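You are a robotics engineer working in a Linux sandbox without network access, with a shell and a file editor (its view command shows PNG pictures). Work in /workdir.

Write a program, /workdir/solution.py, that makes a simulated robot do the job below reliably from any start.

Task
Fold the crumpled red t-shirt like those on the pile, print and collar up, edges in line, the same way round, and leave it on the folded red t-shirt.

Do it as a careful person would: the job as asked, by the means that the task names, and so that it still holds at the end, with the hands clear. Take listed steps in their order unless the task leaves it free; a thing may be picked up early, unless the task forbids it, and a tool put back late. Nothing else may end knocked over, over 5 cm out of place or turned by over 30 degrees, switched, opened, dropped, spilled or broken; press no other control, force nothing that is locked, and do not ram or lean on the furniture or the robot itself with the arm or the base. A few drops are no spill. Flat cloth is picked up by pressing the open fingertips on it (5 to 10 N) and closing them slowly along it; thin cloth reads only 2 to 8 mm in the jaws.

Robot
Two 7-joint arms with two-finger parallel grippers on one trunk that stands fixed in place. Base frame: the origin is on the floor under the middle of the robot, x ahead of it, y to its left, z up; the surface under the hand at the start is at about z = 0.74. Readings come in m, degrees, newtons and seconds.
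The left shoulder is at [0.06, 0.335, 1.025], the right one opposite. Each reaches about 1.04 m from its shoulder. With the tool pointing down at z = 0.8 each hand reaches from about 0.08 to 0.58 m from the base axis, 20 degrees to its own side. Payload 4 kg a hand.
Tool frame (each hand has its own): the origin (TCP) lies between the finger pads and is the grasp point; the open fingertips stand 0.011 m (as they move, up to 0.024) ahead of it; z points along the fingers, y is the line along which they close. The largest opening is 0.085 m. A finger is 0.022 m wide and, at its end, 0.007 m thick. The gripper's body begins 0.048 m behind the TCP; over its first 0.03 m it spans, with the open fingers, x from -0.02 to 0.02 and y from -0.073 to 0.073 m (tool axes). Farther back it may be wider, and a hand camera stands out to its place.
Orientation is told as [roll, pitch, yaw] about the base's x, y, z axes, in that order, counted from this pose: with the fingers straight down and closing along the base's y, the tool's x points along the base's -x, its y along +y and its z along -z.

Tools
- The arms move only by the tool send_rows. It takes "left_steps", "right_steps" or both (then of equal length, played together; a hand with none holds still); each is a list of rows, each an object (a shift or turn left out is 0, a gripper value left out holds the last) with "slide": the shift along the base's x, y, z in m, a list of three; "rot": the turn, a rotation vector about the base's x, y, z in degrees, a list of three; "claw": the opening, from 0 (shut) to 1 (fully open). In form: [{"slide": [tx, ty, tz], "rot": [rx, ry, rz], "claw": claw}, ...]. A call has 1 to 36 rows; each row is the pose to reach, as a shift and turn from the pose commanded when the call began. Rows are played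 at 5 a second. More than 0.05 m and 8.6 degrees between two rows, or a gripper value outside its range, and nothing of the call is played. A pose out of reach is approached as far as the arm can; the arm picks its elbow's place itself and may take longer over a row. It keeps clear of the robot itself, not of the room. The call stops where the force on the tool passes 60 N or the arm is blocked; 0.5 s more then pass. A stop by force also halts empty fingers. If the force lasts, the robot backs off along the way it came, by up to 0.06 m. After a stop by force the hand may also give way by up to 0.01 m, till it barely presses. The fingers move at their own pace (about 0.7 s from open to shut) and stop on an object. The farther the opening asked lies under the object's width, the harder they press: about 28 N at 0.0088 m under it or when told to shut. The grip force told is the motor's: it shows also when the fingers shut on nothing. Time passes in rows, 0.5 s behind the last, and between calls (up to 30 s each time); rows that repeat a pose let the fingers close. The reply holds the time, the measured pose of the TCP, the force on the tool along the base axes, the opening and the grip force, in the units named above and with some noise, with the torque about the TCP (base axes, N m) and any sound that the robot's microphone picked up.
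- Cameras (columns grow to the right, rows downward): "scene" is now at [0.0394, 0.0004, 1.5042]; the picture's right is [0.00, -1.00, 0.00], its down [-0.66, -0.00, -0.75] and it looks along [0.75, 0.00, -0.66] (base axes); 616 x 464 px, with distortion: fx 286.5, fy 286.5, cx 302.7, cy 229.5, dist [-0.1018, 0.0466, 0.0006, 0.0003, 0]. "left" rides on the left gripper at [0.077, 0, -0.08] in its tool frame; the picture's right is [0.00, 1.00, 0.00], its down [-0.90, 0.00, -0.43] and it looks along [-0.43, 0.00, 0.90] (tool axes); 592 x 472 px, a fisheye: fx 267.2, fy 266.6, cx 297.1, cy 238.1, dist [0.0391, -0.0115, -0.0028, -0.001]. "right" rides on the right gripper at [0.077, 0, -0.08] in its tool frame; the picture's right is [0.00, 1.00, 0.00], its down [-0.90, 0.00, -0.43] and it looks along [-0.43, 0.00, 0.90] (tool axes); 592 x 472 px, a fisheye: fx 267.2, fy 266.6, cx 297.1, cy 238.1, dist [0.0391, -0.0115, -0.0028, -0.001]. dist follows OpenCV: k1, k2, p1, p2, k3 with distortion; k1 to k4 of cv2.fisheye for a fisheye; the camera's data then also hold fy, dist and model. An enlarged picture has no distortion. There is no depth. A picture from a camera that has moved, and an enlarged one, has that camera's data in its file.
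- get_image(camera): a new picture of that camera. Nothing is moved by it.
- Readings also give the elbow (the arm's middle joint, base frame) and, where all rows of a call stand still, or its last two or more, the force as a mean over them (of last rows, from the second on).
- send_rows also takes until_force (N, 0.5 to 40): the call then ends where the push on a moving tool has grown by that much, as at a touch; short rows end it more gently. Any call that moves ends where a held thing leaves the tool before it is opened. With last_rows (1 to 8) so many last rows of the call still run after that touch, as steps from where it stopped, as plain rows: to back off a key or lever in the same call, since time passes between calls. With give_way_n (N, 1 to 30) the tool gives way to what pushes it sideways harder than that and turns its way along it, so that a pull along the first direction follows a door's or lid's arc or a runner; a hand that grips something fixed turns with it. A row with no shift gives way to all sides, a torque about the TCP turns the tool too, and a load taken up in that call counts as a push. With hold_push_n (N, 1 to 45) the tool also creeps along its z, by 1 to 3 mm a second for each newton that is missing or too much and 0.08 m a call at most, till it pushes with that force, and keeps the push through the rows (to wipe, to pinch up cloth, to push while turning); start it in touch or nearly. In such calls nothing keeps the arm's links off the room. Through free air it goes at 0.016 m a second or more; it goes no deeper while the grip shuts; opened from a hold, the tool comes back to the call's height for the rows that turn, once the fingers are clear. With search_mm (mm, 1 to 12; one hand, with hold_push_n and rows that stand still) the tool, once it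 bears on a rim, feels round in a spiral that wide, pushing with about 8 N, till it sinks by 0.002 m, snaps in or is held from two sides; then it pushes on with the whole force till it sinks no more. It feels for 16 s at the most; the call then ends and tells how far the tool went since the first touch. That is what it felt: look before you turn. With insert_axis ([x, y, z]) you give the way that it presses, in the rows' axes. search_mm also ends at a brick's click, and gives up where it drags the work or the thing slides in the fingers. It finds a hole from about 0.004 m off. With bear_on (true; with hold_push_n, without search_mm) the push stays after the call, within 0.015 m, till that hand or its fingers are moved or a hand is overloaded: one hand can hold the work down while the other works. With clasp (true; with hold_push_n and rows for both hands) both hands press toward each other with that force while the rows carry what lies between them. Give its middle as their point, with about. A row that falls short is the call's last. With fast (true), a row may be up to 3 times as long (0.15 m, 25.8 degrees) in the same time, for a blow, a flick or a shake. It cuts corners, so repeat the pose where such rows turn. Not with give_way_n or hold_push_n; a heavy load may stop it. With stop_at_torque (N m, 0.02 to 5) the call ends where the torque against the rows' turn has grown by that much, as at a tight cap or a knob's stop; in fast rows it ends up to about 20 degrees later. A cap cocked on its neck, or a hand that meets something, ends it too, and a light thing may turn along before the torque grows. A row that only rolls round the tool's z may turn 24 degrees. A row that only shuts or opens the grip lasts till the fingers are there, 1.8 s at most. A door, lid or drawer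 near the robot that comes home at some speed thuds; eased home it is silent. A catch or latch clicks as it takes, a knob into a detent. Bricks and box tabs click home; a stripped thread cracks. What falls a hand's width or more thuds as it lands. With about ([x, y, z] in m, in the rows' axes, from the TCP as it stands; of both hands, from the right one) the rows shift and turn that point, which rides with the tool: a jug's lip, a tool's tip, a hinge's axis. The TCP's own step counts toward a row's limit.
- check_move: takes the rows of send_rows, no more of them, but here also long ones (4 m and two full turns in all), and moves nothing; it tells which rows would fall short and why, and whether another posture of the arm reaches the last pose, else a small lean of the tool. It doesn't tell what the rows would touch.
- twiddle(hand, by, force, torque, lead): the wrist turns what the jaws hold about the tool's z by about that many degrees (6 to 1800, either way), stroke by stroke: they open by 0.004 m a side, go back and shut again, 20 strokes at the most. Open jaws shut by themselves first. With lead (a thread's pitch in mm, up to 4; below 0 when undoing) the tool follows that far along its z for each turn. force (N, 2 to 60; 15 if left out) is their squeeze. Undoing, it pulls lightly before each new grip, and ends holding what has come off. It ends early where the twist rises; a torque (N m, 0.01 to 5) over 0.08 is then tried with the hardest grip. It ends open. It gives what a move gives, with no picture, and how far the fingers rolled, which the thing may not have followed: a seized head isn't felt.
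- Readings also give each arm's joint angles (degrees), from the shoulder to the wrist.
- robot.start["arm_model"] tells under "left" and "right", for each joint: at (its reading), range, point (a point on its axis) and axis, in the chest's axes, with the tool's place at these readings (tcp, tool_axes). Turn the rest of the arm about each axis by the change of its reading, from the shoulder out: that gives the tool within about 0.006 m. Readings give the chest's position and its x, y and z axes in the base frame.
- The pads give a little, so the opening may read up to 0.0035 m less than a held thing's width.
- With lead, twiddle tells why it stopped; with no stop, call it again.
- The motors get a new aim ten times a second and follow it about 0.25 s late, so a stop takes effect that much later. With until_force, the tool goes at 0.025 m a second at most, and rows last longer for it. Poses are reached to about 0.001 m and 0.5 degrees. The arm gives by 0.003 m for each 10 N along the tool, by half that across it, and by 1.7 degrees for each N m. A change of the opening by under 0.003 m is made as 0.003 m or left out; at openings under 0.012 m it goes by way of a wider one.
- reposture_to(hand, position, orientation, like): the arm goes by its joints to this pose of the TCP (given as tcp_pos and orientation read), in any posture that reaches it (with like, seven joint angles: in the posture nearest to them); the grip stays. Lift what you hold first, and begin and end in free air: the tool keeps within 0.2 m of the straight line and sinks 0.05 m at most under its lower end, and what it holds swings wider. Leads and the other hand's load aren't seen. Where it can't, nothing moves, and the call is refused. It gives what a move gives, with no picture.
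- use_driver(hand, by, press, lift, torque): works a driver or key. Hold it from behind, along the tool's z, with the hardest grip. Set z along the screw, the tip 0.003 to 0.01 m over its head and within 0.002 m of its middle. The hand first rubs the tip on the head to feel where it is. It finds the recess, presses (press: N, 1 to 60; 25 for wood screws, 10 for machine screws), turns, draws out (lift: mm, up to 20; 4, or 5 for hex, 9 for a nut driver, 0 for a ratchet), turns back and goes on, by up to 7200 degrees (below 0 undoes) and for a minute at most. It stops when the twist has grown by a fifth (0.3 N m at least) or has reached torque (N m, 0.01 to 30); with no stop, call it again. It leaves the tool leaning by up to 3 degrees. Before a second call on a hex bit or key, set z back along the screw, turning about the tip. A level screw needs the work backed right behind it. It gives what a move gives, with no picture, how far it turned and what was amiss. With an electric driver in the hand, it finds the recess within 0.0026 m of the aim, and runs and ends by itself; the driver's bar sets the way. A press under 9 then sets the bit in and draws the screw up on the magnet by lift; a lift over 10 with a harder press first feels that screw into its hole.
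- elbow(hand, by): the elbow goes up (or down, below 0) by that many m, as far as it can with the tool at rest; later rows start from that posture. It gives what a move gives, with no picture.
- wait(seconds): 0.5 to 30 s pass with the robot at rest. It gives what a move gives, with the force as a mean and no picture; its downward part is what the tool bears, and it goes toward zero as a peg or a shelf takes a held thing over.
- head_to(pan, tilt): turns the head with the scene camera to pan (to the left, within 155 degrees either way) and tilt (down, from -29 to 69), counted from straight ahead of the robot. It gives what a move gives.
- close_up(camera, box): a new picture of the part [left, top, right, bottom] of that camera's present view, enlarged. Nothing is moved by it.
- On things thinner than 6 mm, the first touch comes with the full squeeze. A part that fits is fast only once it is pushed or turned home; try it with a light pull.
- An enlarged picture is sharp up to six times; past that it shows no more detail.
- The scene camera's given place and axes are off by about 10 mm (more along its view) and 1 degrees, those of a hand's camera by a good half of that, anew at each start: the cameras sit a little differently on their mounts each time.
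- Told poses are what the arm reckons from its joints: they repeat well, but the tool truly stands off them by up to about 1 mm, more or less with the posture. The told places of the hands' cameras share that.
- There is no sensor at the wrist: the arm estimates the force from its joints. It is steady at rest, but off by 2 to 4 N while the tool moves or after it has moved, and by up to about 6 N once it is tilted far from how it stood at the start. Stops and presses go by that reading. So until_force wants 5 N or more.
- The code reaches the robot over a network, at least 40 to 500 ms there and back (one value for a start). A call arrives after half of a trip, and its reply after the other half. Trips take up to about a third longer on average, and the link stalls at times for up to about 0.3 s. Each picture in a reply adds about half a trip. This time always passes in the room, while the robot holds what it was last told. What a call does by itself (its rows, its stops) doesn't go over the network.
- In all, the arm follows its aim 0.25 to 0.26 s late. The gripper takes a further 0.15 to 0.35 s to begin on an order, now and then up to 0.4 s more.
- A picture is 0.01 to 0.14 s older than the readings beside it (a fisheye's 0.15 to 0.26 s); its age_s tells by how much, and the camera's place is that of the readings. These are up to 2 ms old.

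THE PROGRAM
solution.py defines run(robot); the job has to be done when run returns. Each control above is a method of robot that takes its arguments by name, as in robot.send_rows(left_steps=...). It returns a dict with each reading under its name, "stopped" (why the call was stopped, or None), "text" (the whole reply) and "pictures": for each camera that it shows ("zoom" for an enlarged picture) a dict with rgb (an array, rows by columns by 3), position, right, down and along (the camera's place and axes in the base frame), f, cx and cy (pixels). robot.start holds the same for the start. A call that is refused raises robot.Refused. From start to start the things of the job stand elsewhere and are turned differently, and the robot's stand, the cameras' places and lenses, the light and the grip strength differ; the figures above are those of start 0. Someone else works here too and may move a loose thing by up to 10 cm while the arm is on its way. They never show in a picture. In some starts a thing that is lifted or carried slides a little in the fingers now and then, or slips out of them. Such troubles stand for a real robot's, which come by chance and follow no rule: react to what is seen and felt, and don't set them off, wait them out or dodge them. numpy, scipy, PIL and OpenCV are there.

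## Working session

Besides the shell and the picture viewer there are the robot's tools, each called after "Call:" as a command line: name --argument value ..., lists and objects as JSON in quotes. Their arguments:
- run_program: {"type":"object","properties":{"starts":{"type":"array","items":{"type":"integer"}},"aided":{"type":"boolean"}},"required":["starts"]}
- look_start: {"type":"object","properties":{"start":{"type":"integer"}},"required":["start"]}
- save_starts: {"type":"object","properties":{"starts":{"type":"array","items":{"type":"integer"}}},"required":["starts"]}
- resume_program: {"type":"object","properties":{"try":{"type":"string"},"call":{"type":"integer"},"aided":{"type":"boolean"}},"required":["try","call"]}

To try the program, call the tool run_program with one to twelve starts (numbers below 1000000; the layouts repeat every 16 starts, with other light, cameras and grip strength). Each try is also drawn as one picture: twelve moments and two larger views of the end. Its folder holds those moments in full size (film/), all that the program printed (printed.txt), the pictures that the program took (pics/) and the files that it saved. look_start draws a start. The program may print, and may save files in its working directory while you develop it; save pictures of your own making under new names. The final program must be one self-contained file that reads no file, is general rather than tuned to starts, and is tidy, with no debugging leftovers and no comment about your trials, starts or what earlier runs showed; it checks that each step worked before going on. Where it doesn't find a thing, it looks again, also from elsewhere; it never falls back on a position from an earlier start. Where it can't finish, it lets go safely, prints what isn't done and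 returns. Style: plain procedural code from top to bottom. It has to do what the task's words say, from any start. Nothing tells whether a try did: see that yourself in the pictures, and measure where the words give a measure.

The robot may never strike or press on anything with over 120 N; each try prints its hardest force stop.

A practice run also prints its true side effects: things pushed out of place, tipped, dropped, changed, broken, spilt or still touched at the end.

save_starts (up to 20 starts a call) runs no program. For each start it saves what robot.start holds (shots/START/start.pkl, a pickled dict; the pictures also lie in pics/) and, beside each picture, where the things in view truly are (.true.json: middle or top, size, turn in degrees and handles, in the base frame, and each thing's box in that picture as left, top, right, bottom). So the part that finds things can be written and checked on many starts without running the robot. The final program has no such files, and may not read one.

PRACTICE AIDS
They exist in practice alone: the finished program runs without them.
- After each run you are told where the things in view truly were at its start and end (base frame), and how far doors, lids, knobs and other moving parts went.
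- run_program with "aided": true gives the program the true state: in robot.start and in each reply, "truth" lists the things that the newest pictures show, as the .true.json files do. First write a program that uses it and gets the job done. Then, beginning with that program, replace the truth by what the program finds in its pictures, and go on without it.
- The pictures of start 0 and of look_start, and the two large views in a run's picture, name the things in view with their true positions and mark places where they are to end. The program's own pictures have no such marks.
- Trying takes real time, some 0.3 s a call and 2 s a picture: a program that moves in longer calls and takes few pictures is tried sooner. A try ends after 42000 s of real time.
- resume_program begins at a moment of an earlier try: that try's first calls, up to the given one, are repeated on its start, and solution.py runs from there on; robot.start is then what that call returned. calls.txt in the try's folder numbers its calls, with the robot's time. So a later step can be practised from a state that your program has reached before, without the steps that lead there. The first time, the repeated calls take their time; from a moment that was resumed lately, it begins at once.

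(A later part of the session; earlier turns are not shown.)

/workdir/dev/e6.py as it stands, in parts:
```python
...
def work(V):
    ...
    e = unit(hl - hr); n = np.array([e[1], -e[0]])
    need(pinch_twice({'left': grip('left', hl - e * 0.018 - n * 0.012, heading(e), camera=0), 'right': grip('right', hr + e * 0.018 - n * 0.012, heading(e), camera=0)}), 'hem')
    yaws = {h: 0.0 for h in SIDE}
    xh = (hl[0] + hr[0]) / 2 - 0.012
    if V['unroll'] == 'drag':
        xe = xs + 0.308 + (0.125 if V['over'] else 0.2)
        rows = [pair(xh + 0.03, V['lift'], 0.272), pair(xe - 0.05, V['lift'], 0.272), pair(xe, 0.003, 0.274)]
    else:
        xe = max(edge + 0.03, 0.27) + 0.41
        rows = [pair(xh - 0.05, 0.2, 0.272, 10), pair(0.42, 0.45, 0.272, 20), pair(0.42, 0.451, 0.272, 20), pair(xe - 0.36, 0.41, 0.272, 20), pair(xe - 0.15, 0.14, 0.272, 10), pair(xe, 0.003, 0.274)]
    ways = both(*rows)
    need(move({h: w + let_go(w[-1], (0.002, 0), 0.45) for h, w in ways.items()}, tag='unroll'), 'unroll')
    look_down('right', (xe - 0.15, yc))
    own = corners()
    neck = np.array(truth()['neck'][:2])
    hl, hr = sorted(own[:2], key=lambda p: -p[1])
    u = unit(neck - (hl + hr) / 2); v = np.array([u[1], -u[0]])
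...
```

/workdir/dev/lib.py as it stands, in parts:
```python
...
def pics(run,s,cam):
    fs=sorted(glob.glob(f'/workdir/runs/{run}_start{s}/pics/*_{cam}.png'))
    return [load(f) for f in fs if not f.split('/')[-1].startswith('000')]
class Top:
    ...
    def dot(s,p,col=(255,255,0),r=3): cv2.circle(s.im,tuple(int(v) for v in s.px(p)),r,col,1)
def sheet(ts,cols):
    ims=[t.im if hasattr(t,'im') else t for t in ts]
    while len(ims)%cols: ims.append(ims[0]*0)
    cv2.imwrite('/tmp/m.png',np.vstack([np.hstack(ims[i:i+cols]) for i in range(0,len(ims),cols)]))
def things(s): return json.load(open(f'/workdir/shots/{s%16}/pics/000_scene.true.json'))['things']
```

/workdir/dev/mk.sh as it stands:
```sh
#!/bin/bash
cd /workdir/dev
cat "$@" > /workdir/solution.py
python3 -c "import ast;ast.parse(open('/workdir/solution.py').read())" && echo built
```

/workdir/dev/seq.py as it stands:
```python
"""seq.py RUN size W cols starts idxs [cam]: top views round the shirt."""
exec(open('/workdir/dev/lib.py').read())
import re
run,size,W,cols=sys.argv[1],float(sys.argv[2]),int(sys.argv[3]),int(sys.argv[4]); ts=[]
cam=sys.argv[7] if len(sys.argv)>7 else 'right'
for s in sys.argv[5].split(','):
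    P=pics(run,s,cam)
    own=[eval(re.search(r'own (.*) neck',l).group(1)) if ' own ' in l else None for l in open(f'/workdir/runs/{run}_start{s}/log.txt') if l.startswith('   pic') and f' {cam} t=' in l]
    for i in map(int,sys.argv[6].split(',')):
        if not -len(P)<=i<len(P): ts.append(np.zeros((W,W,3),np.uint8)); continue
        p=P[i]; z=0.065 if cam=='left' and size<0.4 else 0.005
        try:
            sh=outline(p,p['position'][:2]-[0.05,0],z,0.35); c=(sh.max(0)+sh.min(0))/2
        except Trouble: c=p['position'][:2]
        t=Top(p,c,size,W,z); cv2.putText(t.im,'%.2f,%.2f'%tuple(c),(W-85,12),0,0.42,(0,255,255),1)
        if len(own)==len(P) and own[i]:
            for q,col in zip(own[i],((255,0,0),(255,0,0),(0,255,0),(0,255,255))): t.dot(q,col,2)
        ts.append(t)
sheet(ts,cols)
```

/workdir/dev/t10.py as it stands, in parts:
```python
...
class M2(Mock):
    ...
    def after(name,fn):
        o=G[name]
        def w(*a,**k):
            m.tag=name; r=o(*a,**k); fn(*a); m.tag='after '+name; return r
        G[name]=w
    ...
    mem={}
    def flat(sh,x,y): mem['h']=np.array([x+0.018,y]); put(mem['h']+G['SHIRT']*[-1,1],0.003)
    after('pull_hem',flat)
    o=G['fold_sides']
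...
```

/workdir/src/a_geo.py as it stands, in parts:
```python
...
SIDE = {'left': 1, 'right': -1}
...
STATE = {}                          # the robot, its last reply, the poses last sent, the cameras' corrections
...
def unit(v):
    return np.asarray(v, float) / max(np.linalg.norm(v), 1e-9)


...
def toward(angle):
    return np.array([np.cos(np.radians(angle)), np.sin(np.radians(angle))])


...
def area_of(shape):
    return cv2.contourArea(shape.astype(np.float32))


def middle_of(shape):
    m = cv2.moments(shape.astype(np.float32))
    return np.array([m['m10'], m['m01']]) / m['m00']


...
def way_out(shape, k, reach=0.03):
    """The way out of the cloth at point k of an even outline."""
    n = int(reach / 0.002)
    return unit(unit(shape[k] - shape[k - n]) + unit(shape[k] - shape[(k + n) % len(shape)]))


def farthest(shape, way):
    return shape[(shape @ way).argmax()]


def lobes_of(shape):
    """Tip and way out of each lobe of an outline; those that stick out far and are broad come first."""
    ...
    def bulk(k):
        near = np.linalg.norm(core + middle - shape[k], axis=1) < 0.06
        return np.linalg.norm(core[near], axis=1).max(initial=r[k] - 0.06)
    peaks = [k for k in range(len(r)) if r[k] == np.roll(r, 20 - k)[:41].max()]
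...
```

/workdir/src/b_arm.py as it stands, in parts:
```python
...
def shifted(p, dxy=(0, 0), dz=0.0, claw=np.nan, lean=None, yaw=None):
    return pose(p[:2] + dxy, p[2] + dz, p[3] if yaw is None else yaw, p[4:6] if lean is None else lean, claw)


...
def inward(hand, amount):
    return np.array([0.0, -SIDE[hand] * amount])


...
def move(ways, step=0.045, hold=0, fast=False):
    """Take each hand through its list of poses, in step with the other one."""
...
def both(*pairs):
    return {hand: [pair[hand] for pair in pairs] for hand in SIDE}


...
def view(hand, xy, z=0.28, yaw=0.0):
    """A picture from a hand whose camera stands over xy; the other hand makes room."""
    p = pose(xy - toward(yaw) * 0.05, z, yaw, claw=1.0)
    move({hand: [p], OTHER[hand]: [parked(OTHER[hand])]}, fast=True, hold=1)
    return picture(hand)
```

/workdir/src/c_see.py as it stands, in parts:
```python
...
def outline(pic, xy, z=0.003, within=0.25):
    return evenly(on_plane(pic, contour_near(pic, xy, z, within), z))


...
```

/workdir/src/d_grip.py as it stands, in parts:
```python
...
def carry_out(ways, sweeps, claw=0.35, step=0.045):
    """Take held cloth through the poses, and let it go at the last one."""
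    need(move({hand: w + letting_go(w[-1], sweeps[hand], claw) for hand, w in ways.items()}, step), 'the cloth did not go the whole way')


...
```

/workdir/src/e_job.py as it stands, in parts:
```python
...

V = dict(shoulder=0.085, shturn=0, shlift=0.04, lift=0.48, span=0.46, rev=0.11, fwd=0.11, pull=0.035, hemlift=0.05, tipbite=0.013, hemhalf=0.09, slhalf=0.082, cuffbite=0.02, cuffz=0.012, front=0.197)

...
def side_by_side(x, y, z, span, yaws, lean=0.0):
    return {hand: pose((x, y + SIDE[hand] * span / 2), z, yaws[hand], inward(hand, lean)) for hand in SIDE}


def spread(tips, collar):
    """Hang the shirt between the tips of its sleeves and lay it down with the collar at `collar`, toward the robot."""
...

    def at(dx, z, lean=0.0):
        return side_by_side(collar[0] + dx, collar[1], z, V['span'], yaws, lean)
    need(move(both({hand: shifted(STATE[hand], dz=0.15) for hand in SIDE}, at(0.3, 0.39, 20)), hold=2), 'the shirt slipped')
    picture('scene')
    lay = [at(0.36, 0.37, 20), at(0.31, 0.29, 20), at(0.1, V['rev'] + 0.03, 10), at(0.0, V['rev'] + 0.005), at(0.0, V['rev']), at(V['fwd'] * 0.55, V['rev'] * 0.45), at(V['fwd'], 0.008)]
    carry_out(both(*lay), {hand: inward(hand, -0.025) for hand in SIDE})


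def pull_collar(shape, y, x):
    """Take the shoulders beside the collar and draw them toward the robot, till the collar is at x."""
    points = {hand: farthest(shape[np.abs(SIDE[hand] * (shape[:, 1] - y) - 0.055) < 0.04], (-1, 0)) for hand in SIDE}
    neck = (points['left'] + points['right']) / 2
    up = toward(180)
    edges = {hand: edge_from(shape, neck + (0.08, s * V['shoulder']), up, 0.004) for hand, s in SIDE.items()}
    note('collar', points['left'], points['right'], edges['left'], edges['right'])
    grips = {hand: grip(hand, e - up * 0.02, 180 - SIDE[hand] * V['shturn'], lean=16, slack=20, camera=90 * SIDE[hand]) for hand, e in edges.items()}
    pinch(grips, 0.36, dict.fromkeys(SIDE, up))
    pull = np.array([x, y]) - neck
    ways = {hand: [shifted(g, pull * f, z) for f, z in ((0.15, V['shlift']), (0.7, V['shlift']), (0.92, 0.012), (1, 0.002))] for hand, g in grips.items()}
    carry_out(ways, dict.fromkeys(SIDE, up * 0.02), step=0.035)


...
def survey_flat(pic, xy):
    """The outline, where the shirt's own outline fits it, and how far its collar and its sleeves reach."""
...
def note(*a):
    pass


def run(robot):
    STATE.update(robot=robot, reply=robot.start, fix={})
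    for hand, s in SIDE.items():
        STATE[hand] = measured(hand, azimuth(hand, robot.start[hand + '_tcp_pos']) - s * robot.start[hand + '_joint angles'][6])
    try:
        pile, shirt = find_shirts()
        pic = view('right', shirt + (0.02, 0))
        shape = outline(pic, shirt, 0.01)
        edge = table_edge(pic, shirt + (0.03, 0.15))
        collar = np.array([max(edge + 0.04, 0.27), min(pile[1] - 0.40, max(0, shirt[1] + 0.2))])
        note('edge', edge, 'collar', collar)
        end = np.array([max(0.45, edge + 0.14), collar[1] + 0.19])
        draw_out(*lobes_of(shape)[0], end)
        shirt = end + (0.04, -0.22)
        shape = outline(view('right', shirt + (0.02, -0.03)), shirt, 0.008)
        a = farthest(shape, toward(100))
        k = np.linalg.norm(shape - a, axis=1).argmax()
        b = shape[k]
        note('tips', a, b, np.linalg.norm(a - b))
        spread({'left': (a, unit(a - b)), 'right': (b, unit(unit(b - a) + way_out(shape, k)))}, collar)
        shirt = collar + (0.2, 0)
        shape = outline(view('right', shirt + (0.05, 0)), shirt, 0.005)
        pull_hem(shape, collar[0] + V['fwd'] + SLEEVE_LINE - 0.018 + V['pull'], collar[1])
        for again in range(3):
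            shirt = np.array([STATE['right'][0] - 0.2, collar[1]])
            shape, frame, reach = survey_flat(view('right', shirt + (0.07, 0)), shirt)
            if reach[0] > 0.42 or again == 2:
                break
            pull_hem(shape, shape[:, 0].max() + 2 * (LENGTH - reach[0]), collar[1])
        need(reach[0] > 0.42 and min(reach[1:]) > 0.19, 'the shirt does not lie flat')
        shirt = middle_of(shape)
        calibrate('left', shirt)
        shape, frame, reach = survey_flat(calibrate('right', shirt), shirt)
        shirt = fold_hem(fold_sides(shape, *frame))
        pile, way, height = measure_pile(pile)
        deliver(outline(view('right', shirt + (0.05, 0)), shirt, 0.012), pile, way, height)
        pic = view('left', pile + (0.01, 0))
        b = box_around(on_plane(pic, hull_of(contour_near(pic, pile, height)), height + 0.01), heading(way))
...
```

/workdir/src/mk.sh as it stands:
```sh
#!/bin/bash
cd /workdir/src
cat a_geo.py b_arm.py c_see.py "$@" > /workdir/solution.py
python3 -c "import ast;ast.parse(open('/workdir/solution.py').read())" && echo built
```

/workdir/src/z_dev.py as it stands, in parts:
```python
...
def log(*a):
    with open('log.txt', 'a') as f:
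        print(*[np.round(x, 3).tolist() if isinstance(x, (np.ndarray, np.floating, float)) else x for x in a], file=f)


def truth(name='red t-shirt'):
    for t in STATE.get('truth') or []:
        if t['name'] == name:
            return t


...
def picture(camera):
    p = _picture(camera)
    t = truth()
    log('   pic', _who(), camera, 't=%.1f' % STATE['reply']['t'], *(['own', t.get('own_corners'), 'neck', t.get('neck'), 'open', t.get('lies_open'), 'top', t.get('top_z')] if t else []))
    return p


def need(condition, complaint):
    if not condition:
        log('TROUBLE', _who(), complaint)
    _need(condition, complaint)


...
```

View /tmp/m.png

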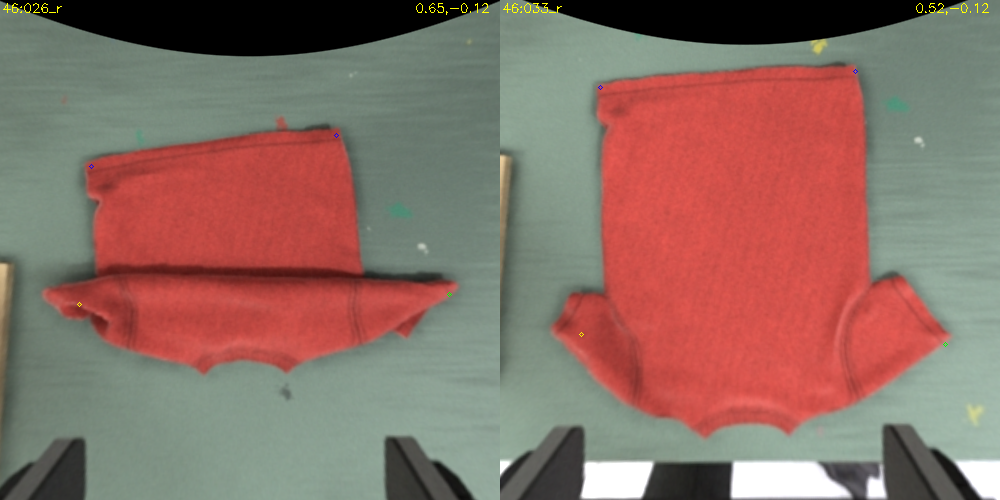

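```bash
cd /workdir/src && python3 - <<'E'
s=open('a_geo.py').read()
s=s.replace("return np.linalg.norm(core[near], axis=1).max(initial=r[k] - 0.06)","return min(r[k] - 0.02, np.linalg.norm(core[near], axis=1).max(initial=r[k] - 0.06))")
s=s.replace("shape[k], axis=1) < 0.06","shape[k], axis=1) < 0.045")
open('a_geo.py','w').write(s)
E
cd ../dev; cat > t11.py <<'E'
exec(open('/workdir/dev/lib.py').read())
import re,os
ts=[]
for d in sorted(glob.glob('/workdir/runs/01[057]_start*')):
    run,s=d.split('/')[-1].split('_start'); s=int(s)
    P=pics(run,s,'right')
    if not P: continue
    T=things(s); t=[t for t in T if t['name']=='red t-shirt'][0]
    c=np.array(t['centre'][:2]); A=np.array(t['own_corners'][3][:2])
    p=P[0]
    try: sh=outline(p,c,0.01)
    except Trouble: print(d,'none'); continue
    L=lobes_of(sh); m=middle_of(sh)
    print(run,s,round(area_of(sh),3),[(round(np.linalg.norm(l[0]-A),3),round(np.linalg.norm(l[0]-m),3)) for l in L[:3]])
for s in (32,33,34,35,36,37,38,39,40,44,46,47):
    P=pics('017',s,'right'); p=P[1]
    own=[eval(re.search(r'own (.*) neck',l).group(1)) for l in open(f'/workdir/runs/017_start{s}/log.txt') if l.startswith('   pic') and ' right t=' in l][1]
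    sh=outline(p,p['position'][:2],0.008); t=Top(p,(sh.max(0)+sh.min(0))/2,0.56,400,0.008)
    for q,col in zip(own,((255,0,0),(255,0,0),(0,255,0),(0,255,255))): t.dot(q,col,2)
    t.dot(farthest(sh,toward(-95)),(255,255,255),6); t.dot(farthest(sh,toward(100)),(255,255,255),6)
    t.im=t.im[90:310].copy(); cv2.putText(t.im,str(s),(2,12),0,0.5,(0,255,255),1); ts.append(t)
sheet(ts,4)
E
python3 t11.py
```

```text
010 0 0.05 [(np.float64(0.506), np.float64(0.237)), (np.float64(0.101), np.float64(0.193)), (np.float64(0.205), np.float64(0.163))]
010 1 0.05 [(np.float64(0.546), np.float64(0.232)), (np.float64(0.131), np.float64(0.198)), (np.float64(0.2), np.float64(0.149))]
010 12 0.046 [(np.float64(0.508), np.float64(0.232)), (np.float64(0.207), np.float64(0.195))]
010 14 0.044 [(np.float64(0.483), np.float64(0.226)), (np.float64(0.123), np.float64(0.178))]
010 15 0.054 [(np.float64(0.48), np.float64(0.233)), (np.float64(0.132), np.float64(0.189)), (np.float64(0.217), np.float64(0.162))]
/workdir/runs/010_start2 none
/workdir/runs/010_start3 none
010 4 0.048 [(np.float64(0.526), np.float64(0.232)), (np.float64(0.114), np.float64(0.199))]
010 5 0.053 [(np.float64(0.462), np.float64(0.241)), (np.float64(0.06), np.float64(0.197)), (np.float64(0.141), np.float64(0.165))]
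010 6 0.045 [(np.float64(0.491), np.float64(0.231)), (np.float64(0.151), np.float64(0.188))]
/workdir/runs/010_start7 none
/workdir/runs/010_start8 none
017 32 0.033 [(np.float64(0.035), np.float64(0.135)), (np.float64(0.227), np.float64(0.136)), (np.float64(0.061), np.float64(0.111))]
017 33 0.033 [(np.float64(0.029), np.float64(0.136)), (np.float64(0.238), np.float64(0.135)), (np.float64(0.052), np.float64(0.111))]
017 34 0.033 [(np.float64(0.026), np.float64(0.135)), (np.float64(0.237), np.float64(0.135)), (np.float64(0.208), np.float64(0.108))]
017 35 0.033 [(np.float64(0.029), np.float64(0.135)), (np.float64(0.232), np.float64(0.135)), (np.float64(0.058), np.float64(0.111))]
017 36 0.034 [(np.float64(0.033), np.float64(0.138)), (np.float64(0.234), np.float64(0.136)), (np.float64(0.057), np.float64(0.112))]
017 37 0.034 [(np.float64(0.028), np.float64(0.138)), (np.float64(0.241), np.float64(0.138)), (np.float64(0.055), np.float64(0.113))]
017 38 0.033 [(np.float64(0.031), np.float64(0.136)), (np.float64(0.232), np.float64(0.134)), (np.float64(0.203), np.float64(0.108))]
017 39 0.034 [(np.float64(0.036), np.float64(0.138)), (np.float64(0.229), np.float64(0.137)), (np.float64(0.067), np.float64(0.113))]
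017 40 0.033 [(np.float64(0.039), np.float64(0.136)), (np.float64(0.226), np.float64(0.137)), (np.float64(0.197), np.float64(0.108))]
017 44 0.034 [(np.float64(0.036), np.float64(0.138)), (np.float64(0.234), np.float64(0.138)), (np.float64(0.201), np.float64(0.11))]
017 46 0.033 [(np.float64(0.032), np.float64(0.137)), (np.float64(0.232), np.float64(0.135)), (np.float64(0.059), np.float64(0.112))]
017 47 0.033 [(np.float64(0.037), np.float64(0.137)), (np.float64(0.231), np.float64(0.135)), (np.float64(0.197), np.float64(0.108))]
```

View /tmp/m.png

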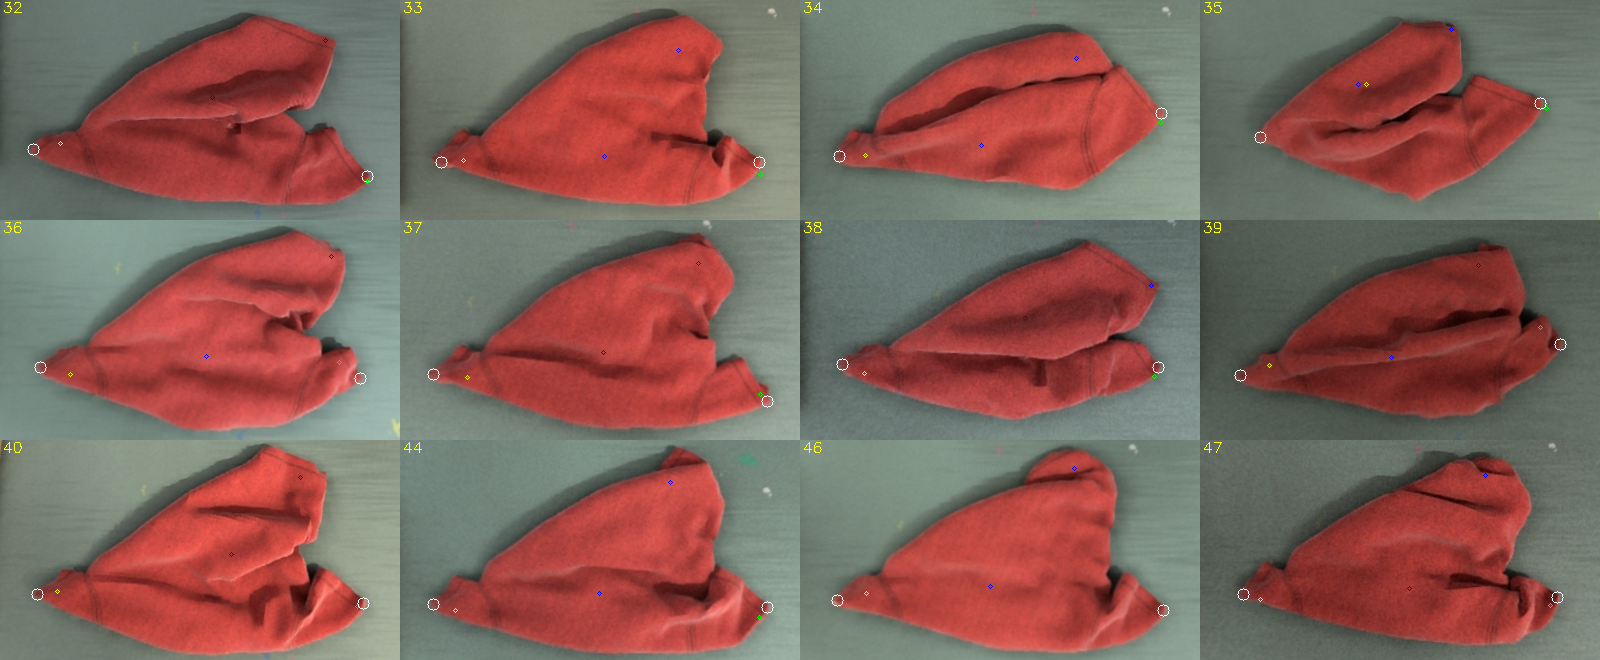

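```bash
cd /workdir/src && python3 - <<'E'
s=open('e_job.py').read()
old=s[s.index("    def at(dx, z, lean=0.0):"):s.index("def pull_collar")]
new='''    def at(dx, z, lean=0.0):
        return side_by_side(collar[0] + dx, collar[1], z, V['span'], yaws, lean)
    need(move(both({hand: shifted(STATE[hand], dz=0.15) for hand in SIDE}, at(0.08, 0.39, 15), at(V['far'], 0.37, 8)), hold=2), 'the shirt slipped')
    lay = [at(V['far'] - 0.04, 0.28, 8), at(0.08, 0.14, 5), at(0, 0.115), at(0, 0.11), at(V['fwd'] * 0.6, 0.055), at(V['fwd'], 0.008)]
    carry_out(both(*lay), {hand: inward(hand, -0.025) for hand in SIDE})


'''
s=s.replace(old,new)
old=s[s.index("        k = np.linalg.norm(shape - a"):s.index("        need(reach[0] > 0.42 and min")]
new='''        k = (shape @ toward(-103)).argmax()
        b = shape[k]
        note('tips', a, b, np.linalg.norm(a - b))
        spread({'left': (a, unit(a - b)), 'right': (b, unit(unit(b - a) + way_out(shape, k)))}, collar + (V['room'], 0))
        shirt = collar + (V['room'] + 0.1, 0)
        pull_collar(outline(view('right', shirt + (0.05, 0)), shirt, 0.005), collar[1], collar[0])
        shirt = collar + (0.2, 0)
        shape, frame, reach = survey_flat(view('right', shirt + (0.07, 0)), shirt)
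'''
s=s.replace(old,new)
s=s.replace("lift=0.48, span=0.46, rev=0.11, fwd=0.11,","lift=0.46, span=0.46, far=0.27, room=0.22, fwd=0.07,").replace("max(edge + 0.04, 0.27)","max(edge + 0.03, 0.27)")
open('e_job.py','w').write(s)
t=open('../dev/t10.py').read()
t=t.replace("def flat(sh,x,y): mem['h']=np.array([x+0.018,y])","def flat(sh,y,x): mem['h']=np.array([x+0.444,y])").replace("after('pull_hem',flat)","after('pull_collar',flat)")
open('../dev/t10.py','w').write(t)
E
cat > v.py <<'E'
VARIANTS = {2: dict(span=0.47), 3: dict(span=0.45), 4: dict(shlift=0.02), 5: dict(shlift=0.07), 6: dict(shoulder=0.1), 7: dict(lift=0.42), 8: dict(cuffbite=0.014),
            12: dict(cuffz=0.02), 14: dict(fwd=0.05), 15: dict(tipbite=0.009, cuffbite=0.028)}
E
./mk.sh d_grip.py e_job.py v.py z_dev.py; cd ../dev; timeout 560 python3 t10.py 0 1 3 4 5 8 12
```

```text
built
start 0
  t 142 calls 53
start 1
  t 144 calls 53
start 3
  t 140 calls 53
start 4
  t 143 calls 53
start 5
  t 142 calls 53
start 8
  t 144 calls 53
start 12
  t 141 calls 53
```

Call:
run_program --starts '[48,49,50,51,52,53,54,55,56,60,62,63]' --aided true

```text
start 48: the program ran to its end; ended at 57 s after 19 calls; force stops 0; side effects: kids tee is still touched; picture: runs/020_start48/film.png
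truly, at the start (base frame, m): red pile top [0.666, 0.37, 0.794], turned -90.0 degrees; red t-shirt middle [0.628, -0.26, 0.766], its own corners (two of the hem, then the upper outer ends) [[0.62, -0.277, 0.741], [0.679, -0.247, 0.741], [0.717, -0.228, 0.745], [0.55, -0.321, 0.741]], the middle of its top edge [0.742, -0.267, 0.741], 24% lying open; folded red t-shirt middle [0.661, 0.366, 0.783], turned -89.0 degrees
truly, at the end (base frame, m): red pile top [0.666, 0.37, 0.794], turned -90.0 degrees; red t-shirt middle [0.752, -0.028, 0.748], its own corners (two of the hem, then the upper outer ends) [[0.857, 0.134, 0.742], [0.881, -0.164, 0.742], [0.749, -0.241, 0.741], [0.729, 0.172, 0.747]], the middle of its top edge [0.654, -0.038, 0.742], 52% lying open; folded red t-shirt middle [0.661, 0.366, 0.783], turned -89.0 degrees; folded red t-shirt middle [0.671, 0.37, 0.762], turned -91.0 degrees; shirt board middle [0.666, 0.37, 0.746], turned -90.0 degrees
not done: the fingers missed the cloth

start 49: the program ran to its end; ended at 53 s after 19 calls; force stops 0; side effects: kids tee is still touched; picture: runs/020_start49/film.png
truly, at the start (base frame, m): red pile top [0.516, 0.32, 0.794], turned -90.0 degrees; red t-shirt middle [0.579, -0.314, 0.766], its own corners (two of the hem, then the upper outer ends) [[0.578, -0.333, 0.741], [0.622, -0.283, 0.741], [0.65, -0.25, 0.745], [0.53, -0.399, 0.741]], the middle of its top edge [0.688, -0.278, 0.741], 24% lying open; folded red t-shirt middle [0.511, 0.316, 0.783], turned -89.0 degrees; folded red t-shirt middle [0.521, 0.32, 0.762], turned -91.0 degrees; shirt board middle [0.516, 0.32, 0.746], turned -90.0 degrees
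truly, at the end (base frame, m): red pile top [0.516, 0.32, 0.794], turned -90.0 degrees; red t-shirt middle [0.611, -0.073, 0.748], its own corners (two of the hem, then the upper outer ends) [[0.728, 0.086, 0.748], [0.76, -0.198, 0.742], [0.591, -0.316, 0.742], [0.582, 0.124, 0.753]], the middle of its top edge [0.52, -0.081, 0.754], 54% lying open; folded red t-shirt middle [0.511, 0.316, 0.783], turned -89.0 degrees; folded red t-shirt middle [0.521, 0.32, 0.762], turned -91.0 degrees; shirt board middle [0.516, 0.32, 0.746], turned -90.0 degrees
not done: the fingers missed the cloth

start 50: the program ran to its end; ended at 58 s after 19 calls; force stops 0; side effects: kids tee is still touched; picture: runs/020_start50/film.png
truly, at the start (base frame, m): red pile top [0.516, 0.32, 0.794], turned -90.0 degrees; red t-shirt middle [0.544, -0.339, 0.766], its own corners (two of the hem, then the upper outer ends) [[0.545, -0.358, 0.741], [0.583, -0.303, 0.741], [0.606, -0.268, 0.745], [0.505, -0.43, 0.741]], the middle of its top edge [0.648, -0.29, 0.741], 24% lying open; folded red t-shirt middle [0.511, 0.316, 0.783], turned -89.0 degrees; folded red t-shirt middle [0.521, 0.32, 0.762], turned -91.0 degrees; shirt board middle [0.516, 0.32, 0.746], turned -90.0 degrees
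truly, at the end (base frame, m): red pile top [0.516, 0.32, 0.794], turned -90.0 degrees; red t-shirt middle [0.607, -0.07, 0.748], its own corners (two of the hem, then the upper outer ends) [[0.717, 0.084, 0.744], [0.754, -0.2, 0.742], [0.591, -0.323, 0.747], [0.576, 0.123, 0.744]], the middle of its top edge [0.515, -0.082, 0.743], 53% lying open; folded red t-shirt middle [0.511, 0.316, 0.783], turned -89.0 degrees; folded red t-shirt middle [0.521, 0.32, 0.762], turned -91.0 degrees; shirt board middle [0.516, 0.32, 0.746], turned -90.0 degrees
not done: the fingers missed the cloth

start 51: the program ran to its end; ended at 189 s after 75 calls; force stops 0; side effects: none; picture: runs/020_start51/film.png
truly, at the start (base frame, m): red pile top [0.516, 0.32, 0.794], turned -90.0 degrees; red t-shirt middle [0.516, -0.38, 0.766], its own corners (two of the hem, then the upper outer ends) [[0.506, -0.396, 0.741], [0.569, -0.374, 0.741], [0.608, -0.359, 0.745], [0.431, -0.431, 0.741]], the middle of its top edge [0.629, -0.401, 0.741], 24% lying open; folded red t-shirt middle [0.511, 0.315, 0.783], turned -89.0 degrees; folded red t-shirt middle [0.521, 0.319, 0.762], turned -91.0 degrees; shirt board middle [0.516, 0.32, 0.746], turned -90.0 degrees
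truly, at the end (base frame, m): red pile top [0.516, 0.32, 0.794], turned -90.0 degrees; red t-shirt middle [0.5, 0.322, 0.804], its own corners (two of the hem, then the upper outer ends) [[0.616, 0.423, 0.783], [0.613, 0.246, 0.817], [0.511, 0.38, 0.807], [0.492, 0.283, 0.798]], the middle of its top edge [0.606, 0.332, 0.802], 30% lying open

start 52: the program ran to its end; ended at 61 s after 19 calls; force stops 0; side effects: kids tee is still touched; picture: runs/020_start52/film.png
truly, at the start (base frame, m): red pile top [0.565, 0.364, 0.794], turned -92.0 degrees; red t-shirt middle [0.601, -0.26, 0.766], its own corners (two of the hem, then the upper outer ends) [[0.597, -0.279, 0.741], [0.649, -0.237, 0.741], [0.682, -0.21, 0.745], [0.538, -0.336, 0.741]], the middle of its top edge [0.715, -0.244, 0.741], 24% lying open; folded red t-shirt middle [0.56, 0.36, 0.783], turned -90.0 degrees; folded red t-shirt middle [0.57, 0.362, 0.762], turned -93.0 degrees; shirt board middle [0.565, 0.364, 0.746], turned -92.0 degrees
truly, at the end (base frame, m): red pile top [0.565, 0.364, 0.794], turned -92.0 degrees; red t-shirt middle [0.659, -0.016, 0.748], its own corners (two of the hem, then the upper outer ends) [[0.785, 0.149, 0.746], [0.811, -0.149, 0.742], [0.635, -0.259, 0.743], [0.64, 0.18, 0.746]], the middle of its top edge [0.563, -0.03, 0.745], 55% lying open; folded red t-shirt middle [0.56, 0.36, 0.783], turned -90.0 degrees; shirt board middle [0.565, 0.364, 0.746], turned -92.0 degrees
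not done: the fingers missed the cloth

start 53: the program ran to its end; ended at 42 s after 14 calls; force stops 0; side effects: kids tee is still touched; picture: runs/020_start53/film.png
truly, at the start (base frame, m): red pile top [0.516, 0.52, 0.794], turned -90.0 degrees; red t-shirt middle [0.533, -0.163, 0.766], its own corners (two of the hem, then the upper outer ends) [[0.531, -0.182, 0.741], [0.578, -0.135, 0.741], [0.608, -0.104, 0.745], [0.479, -0.246, 0.741]], the middle of its top edge [0.644, -0.134, 0.741], 24% lying open; folded red t-shirt middle [0.511, 0.515, 0.783], turned -89.0 degrees; folded red t-shirt middle [0.521, 0.519, 0.762], turned -91.0 degrees; shirt board middle [0.516, 0.52, 0.746], turned -90.0 degrees
truly, at the end (base frame, m): red pile top [0.516, 0.52, 0.794], turned -90.0 degrees; red t-shirt middle [0.73, -0.134, 0.901], its own corners (two of the hem, then the upper outer ends) [[0.857, -0.137, 0.742], [0.713, -0.05, 0.862], [0.727, -0.198, 1.112], [0.686, -0.141, 0.749]], the middle of its top edge [0.69, -0.187, 0.908], 14% lying open
not done: the shirt slipped

start 54: the program ran to its end; ended at 68 s after 19 calls; force stops 0; side effects: kids tee is still touched; picture: runs/020_start54/film.png
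truly, at the start (base frame, m): red pile top [0.516, 0.32, 0.794], turned -90.0 degrees; red t-shirt middle [0.559, -0.315, 0.766], its own corners (two of the hem, then the upper outer ends) [[0.547, -0.33, 0.741], [0.613, -0.317, 0.741], [0.654, -0.309, 0.745], [0.468, -0.353, 0.741]], the middle of its top edge [0.668, -0.354, 0.741], 24% lying open; folded red t-shirt middle [0.511, 0.315, 0.783], turned -89.0 degrees; folded red t-shirt middle [0.521, 0.319, 0.762], turned -91.0 degrees; shirt board middle [0.516, 0.32, 0.746], turned -90.0 degrees
truly, at the end (base frame, m): red pile top [0.516, 0.32, 0.794], turned -90.0 degrees; red t-shirt middle [0.604, -0.093, 0.748], its own corners (two of the hem, then the upper outer ends) [[0.717, 0.066, 0.742], [0.725, -0.226, 0.742], [0.597, -0.302, 0.742], [0.584, 0.114, 0.749]], the middle of its top edge [0.503, -0.094, 0.745], 52% lying open; folded red t-shirt middle [0.511, 0.315, 0.783], turned -89.0 degrees; folded red t-shirt middle [0.521, 0.319, 0.762], turned -91.0 degrees; shirt board middle [0.516, 0.32, 0.746], turned -90.0 degrees
not done: the fingers missed the cloth

start 55: the program ran to its end; ended at 58 s after 19 calls; force stops 0; side effects: kids tee is still touched; picture: runs/020_start55/film.png
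truly, at the start (base frame, m): red pile top [0.566, 0.37, 0.794], turned -90.0 degrees; red t-shirt middle [0.526, -0.299, 0.766], its own corners (two of the hem, then the upper outer ends) [[0.524, -0.318, 0.741], [0.572, -0.272, 0.741], [0.602, -0.243, 0.745], [0.469, -0.38, 0.741]], the middle of its top edge [0.638, -0.273, 0.741], 24% lying open; folded red t-shirt middle [0.561, 0.366, 0.783], turned -89.0 degrees; folded red t-shirt middle [0.571, 0.37, 0.762], turned -91.0 degrees; shirt board middle [0.566, 0.37, 0.746], turned -90.0 degrees
truly, at the end (base frame, m): red pile top [0.566, 0.37, 0.794], turned -90.0 degrees; red t-shirt middle [0.655, 0.007, 0.748], its own corners (two of the hem, then the upper outer ends) [[0.788, 0.183, 0.742], [0.825, -0.125, 0.744], [0.632, -0.248, 0.752], [0.622, 0.195, 0.748]], the middle of its top edge [0.553, -0.013, 0.742], 60% lying open; folded red t-shirt middle [0.561, 0.366, 0.783], turned -89.0 degrees; folded red t-shirt middle [0.571, 0.37, 0.762], turned -91.0 degrees; shirt board middle [0.566, 0.37, 0.746], turned -90.0 degrees
not done: the fingers missed the cloth

start 56: the program ran to its end; ended at 183 s after 75 calls; force stops 0; side effects: none; picture: runs/020_start56/film.png
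truly, at the start (base frame, m): red pile top [0.615, 0.34, 0.794], turned -98.0 degrees; red t-shirt middle [0.588, -0.369, 0.766], its own corners (two of the hem, then the upper outer ends) [[0.582, -0.387, 0.741], [0.639, -0.352, 0.741], [0.674, -0.33, 0.745], [0.516, -0.437, 0.741]], the middle of its top edge [0.703, -0.367, 0.741], 24% lying open; folded red t-shirt middle [0.609, 0.337, 0.783], turned -97.0 degrees; folded red t-shirt middle [0.619, 0.333, 0.762], turned -99.0 degrees; shirt board middle [0.615, 0.34, 0.746], turned -98.0 degrees
truly, at the end (base frame, m): red pile top [0.611, 0.352, 0.794], turned -95.0 degrees; red t-shirt middle [0.598, 0.349, 0.807], its own corners (two of the hem, then the upper outer ends) [[0.71, 0.422, 0.799], [0.694, 0.283, 0.801], [0.617, 0.38, 0.807], [0.624, 0.412, 0.804]], the middle of its top edge [0.706, 0.355, 0.796], 27% lying open

start 60: the program ran to its end; ended at 54 s after 19 calls; force stops 0; side effects: kids tee is still touched; picture: runs/020_start60/film.png
truly, at the start (base frame, m): red pile top [0.466, 0.37, 0.794], turned -90.0 degrees; red t-shirt middle [0.49, -0.259, 0.766], its own corners (two of the hem, then the upper outer ends) [[0.484, -0.277, 0.741], [0.54, -0.24, 0.741], [0.575, -0.217, 0.745], [0.42, -0.328, 0.741]], the middle of its top edge [0.605, -0.253, 0.741], 24% lying open; folded red t-shirt middle [0.461, 0.365, 0.783], turned -89.0 degrees; folded red t-shirt middle [0.471, 0.369, 0.762], turned -91.0 degrees; shirt board middle [0.466, 0.37, 0.746], turned -90.0 degrees
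truly, at the end (base frame, m): red pile top [0.466, 0.37, 0.794], turned -90.0 degrees; red t-shirt middle [0.573, -0.037, 0.748], its own corners (two of the hem, then the upper outer ends) [[0.681, 0.129, 0.742], [0.709, -0.164, 0.742], [0.558, -0.279, 0.744], [0.554, 0.152, 0.746]], the middle of its top edge [0.485, -0.043, 0.749], 50% lying open; folded red t-shirt middle [0.461, 0.365, 0.783], turned -89.0 degrees; folded red t-shirt middle [0.471, 0.369, 0.762], turned -91.0 degrees; shirt board middle [0.466, 0.37, 0.746], turned -90.0 degrees
not done: the fingers missed the cloth

start 62: the program ran to its end; ended at 54 s after 19 calls; force stops 0; side effects: kids tee is still touched; picture: runs/020_start62/film.png
truly, at the start (base frame, m): red pile top [0.516, 0.292, 0.794], turned -95.0 degrees; red t-shirt middle [0.548, -0.3, 0.766], its own corners (two of the hem, then the upper outer ends) [[0.544, -0.318, 0.741], [0.596, -0.277, 0.741], [0.629, -0.251, 0.745], [0.484, -0.375, 0.741]], the middle of its top edge [0.662, -0.285, 0.741], 24% lying open; folded red t-shirt middle [0.51, 0.288, 0.783], turned -94.0 degrees; folded red t-shirt middle [0.52, 0.287, 0.762], turned -97.0 degrees; shirt board middle [0.516, 0.292, 0.746], turned -95.0 degrees
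truly, at the end (base frame, m): red pile top [0.515, 0.293, 0.794], turned -95.0 degrees; red t-shirt middle [0.605, -0.075, 0.748], its own corners (two of the hem, then the upper outer ends) [[0.733, 0.094, 0.742], [0.768, -0.2, 0.742], [0.58, -0.324, 0.747], [0.563, 0.123, 0.753]], the middle of its top edge [0.505, -0.094, 0.742], 58% lying open; folded red t-shirt middle [0.51, 0.289, 0.783], turned -94.0 degrees; folded red t-shirt middle [0.52, 0.288, 0.762], turned -96.0 degrees; shirt board middle [0.515, 0.293, 0.746], turned -95.0 degrees
not done: the fingers missed the cloth

start 63: the program ran to its end; ended at 52 s after 19 calls; force stops 0; side effects: kids tee is still touched; picture: runs/020_start63/film.png
truly, at the start (base frame, m): red pile top [0.516, 0.42, 0.794], turned -90.0 degrees; red t-shirt middle [0.502, -0.209, 0.766], its own corners (two of the hem, then the upper outer ends) [[0.493, -0.225, 0.741], [0.555, -0.2, 0.741], [0.594, -0.183, 0.745], [0.42, -0.264, 0.741]], the middle of its top edge [0.616, -0.224, 0.741], 24% lying open; folded red t-shirt middle [0.511, 0.416, 0.783], turned -89.0 degrees; folded red t-shirt middle [0.521, 0.42, 0.762], turned -91.0 degrees; shirt board middle [0.516, 0.42, 0.746], turned -90.0 degrees
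truly, at the end (base frame, m): red pile top [0.516, 0.42, 0.794], turned -90.0 degrees; red t-shirt middle [0.593, 0.003, 0.748], its own corners (two of the hem, then the upper outer ends) [[0.719, 0.165, 0.743], [0.757, -0.12, 0.746], [0.549, -0.232, 0.743], [0.545, 0.219, 0.754]], the middle of its top edge [0.51, -0.027, 0.745], 55% lying open; folded red t-shirt middle [0.511, 0.416, 0.783], turned -89.0 degrees; folded red t-shirt middle [0.521, 0.42, 0.762], turned -91.0 degrees; shirt board middle [0.516, 0.42, 0.746], turned -90.0 degrees
not done: the fingers missed the cloth
```

```bash
cd /workdir/runs; for s in 48 49 50 52 54 55 60 62 63; do echo "$s $(grep 'pinch<pull_collar' 020_start$s/log.txt | tail -1 | cut -c21-200)"; done; tail -7 020_start53/log.txt | cut -c1-420; grep NOTE 020_start51/log.txt 020_start56/log.txt | cut -c10-230; cd ../dev; python3 seq.py 020 0.56 360 4 48,49,50,51,52,54,55,56,60,62,63 2
```

```text
48 ollar the fingers missed the cloth
49 ollar the fingers missed the cloth
50 ollar the fingers missed the cloth
52 ollar the fingers missed the cloth
54 ollar the fingers missed the cloth
55 ollar the fingers missed the cloth
60 ollar the fingers missed the cloth
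62 ollar the fingers missed the cloth
63 ollar the fingers missed the cloth
[view] t=29.2 real=343  | r 0.460 -0.027 0.280 0 0 0 Fz=-0.8 w=0.0851 | l 0.420 0.440 0.280 0 0 0 Fz=-0.3 w=0.0355
   pic view right t=29.2 own [[0.452, 0.039, 0.741], [0.579, -0.071, 0.742], [0.517, -0.184, 0.741], [0.455, 0.21, 0.745]] neck [0.431, -0.014, 0.742] open 0.41 top 0.788
NOTE tips [0.446, 0.266] [0.512, -0.194] 0.464
[pinch<spread] t=33.2 real=347  | l 0.448 0.254 0.059 -82 0 -0 Fz=-1.5 w=0.0387 | r 0.510 -0.182 0.058 96 -0 -0 Fz=0.5 w=0.0381
[pinch<spread] t=37.7 real=487  | l 0.447 0.253 0.003 -82 -0 -0 Fz=1.4 w=0.0013 | r 0.511 -0.181 0.003 96 0 0 Fz=1.0 w=0.0038
[spread] t=41.7 real=592 stopped in row 15 (left hand): the held thing left the tool; the commanded pose is now the | l 0.725 0.263 0.376 -90 18 -12 Fz=-1.6 w=0.0000 | r 0.726 -0.197 0.377 90 18 13 Fz=-1.7 w=0.0038
TROUBLE spread the shirt slipped
51/log.txt:NOTE layout 3 {'span': 0.45}
51/log.txt:NOTE edge 0.261 collar [0.291, -0.082]
51/log.txt:NOTE tips [0.444, 0.11] [0.418, -0.364] 0.474
51/log.txt:NOTE collar [0.479, -0.02] [0.489, -0.128] [0.493, 0.011] [0.509, -0.159]
51/log.txt:NOTE flat [0.733, -0.06] -177.314 [0.45, 0.23, 0.251] area 0.149 print 0.0
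51/log.txt:NOTE fix left [1.014, -2.907, 5.055, -1.677, -8.13, 3.285]
51/log.txt:NOTE fix right [-4.671, -3.108, 9.321, -1.461, 4.468, 5.463]
51/log.txt:NOTE flat [0.732, -0.047] -176.507 [0.437, 0.222, 0.245] area 0.141 print 0.0
51/log.txt:NOTE strip [0.522, -0.069] -172.699 0.435 [[0.084, -0.096], [0.097, -0.096], [0.094, -0.088], [0.091, -0.08], [0.087, -0.071]]
51/log.txt:NOTE pile [0.511, 0.318] 0.491 0.221 0.183 0.047 0.032
51/log.txt:NOTE packet [0.394, -0.084] -172.053 0.219 0.197
51/log.txt:NOTE final [-0.003, 0.001] 3.79 0.227 0.213
56/log.txt:NOTE layout 8 {'cuffbite': 0.014}
56/log.txt:NOTE edge 0.378 collar [0.408, -0.024]
56/log.txt:NOTE tips [0.525, 0.192] [0.494, -0.269] 0.462
56/log.txt:NOTE collar [0.607, 0.026] [0.613, -0.074] [0.623, 0.061] [0.635, -0.109]
56/log.txt:NOTE flat [0.849, -0.009] -178.966 [0.427, 0.229, 0.234] area 0.139 print 0.0
56/log.txt:NOTE fix left [-2.634, 4.159, 1.0, -10.842, -10.036, 13.678]
56/log.txt:NOTE fix right [1.563, 1.743, 4.825, 10.019, -1.895, 8.757]
56/log.txt:NOTE flat [0.84, -0.009] -178.934 [0.426, 0.226, 0.232] area 0.135 print 0.0
56/log.txt:NOTE strip [0.631, -0.027] -175.858 0.425 [[0.078, -0.089], [0.089, -0.09], [0.085, -0.09], [0.083, -0.085], [0.078, -0.08]]
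56/log.txt:NOTE pile [0.608, 0.348] -1.618 0.226 0.181 0.046 0.033
56/log.txt:NOTE packet [0.514, -0.035] -175.577 0.208 0.192
56/log.txt:NOTE final [-0.001, 0.004] 1.603 0.227 0.202
```

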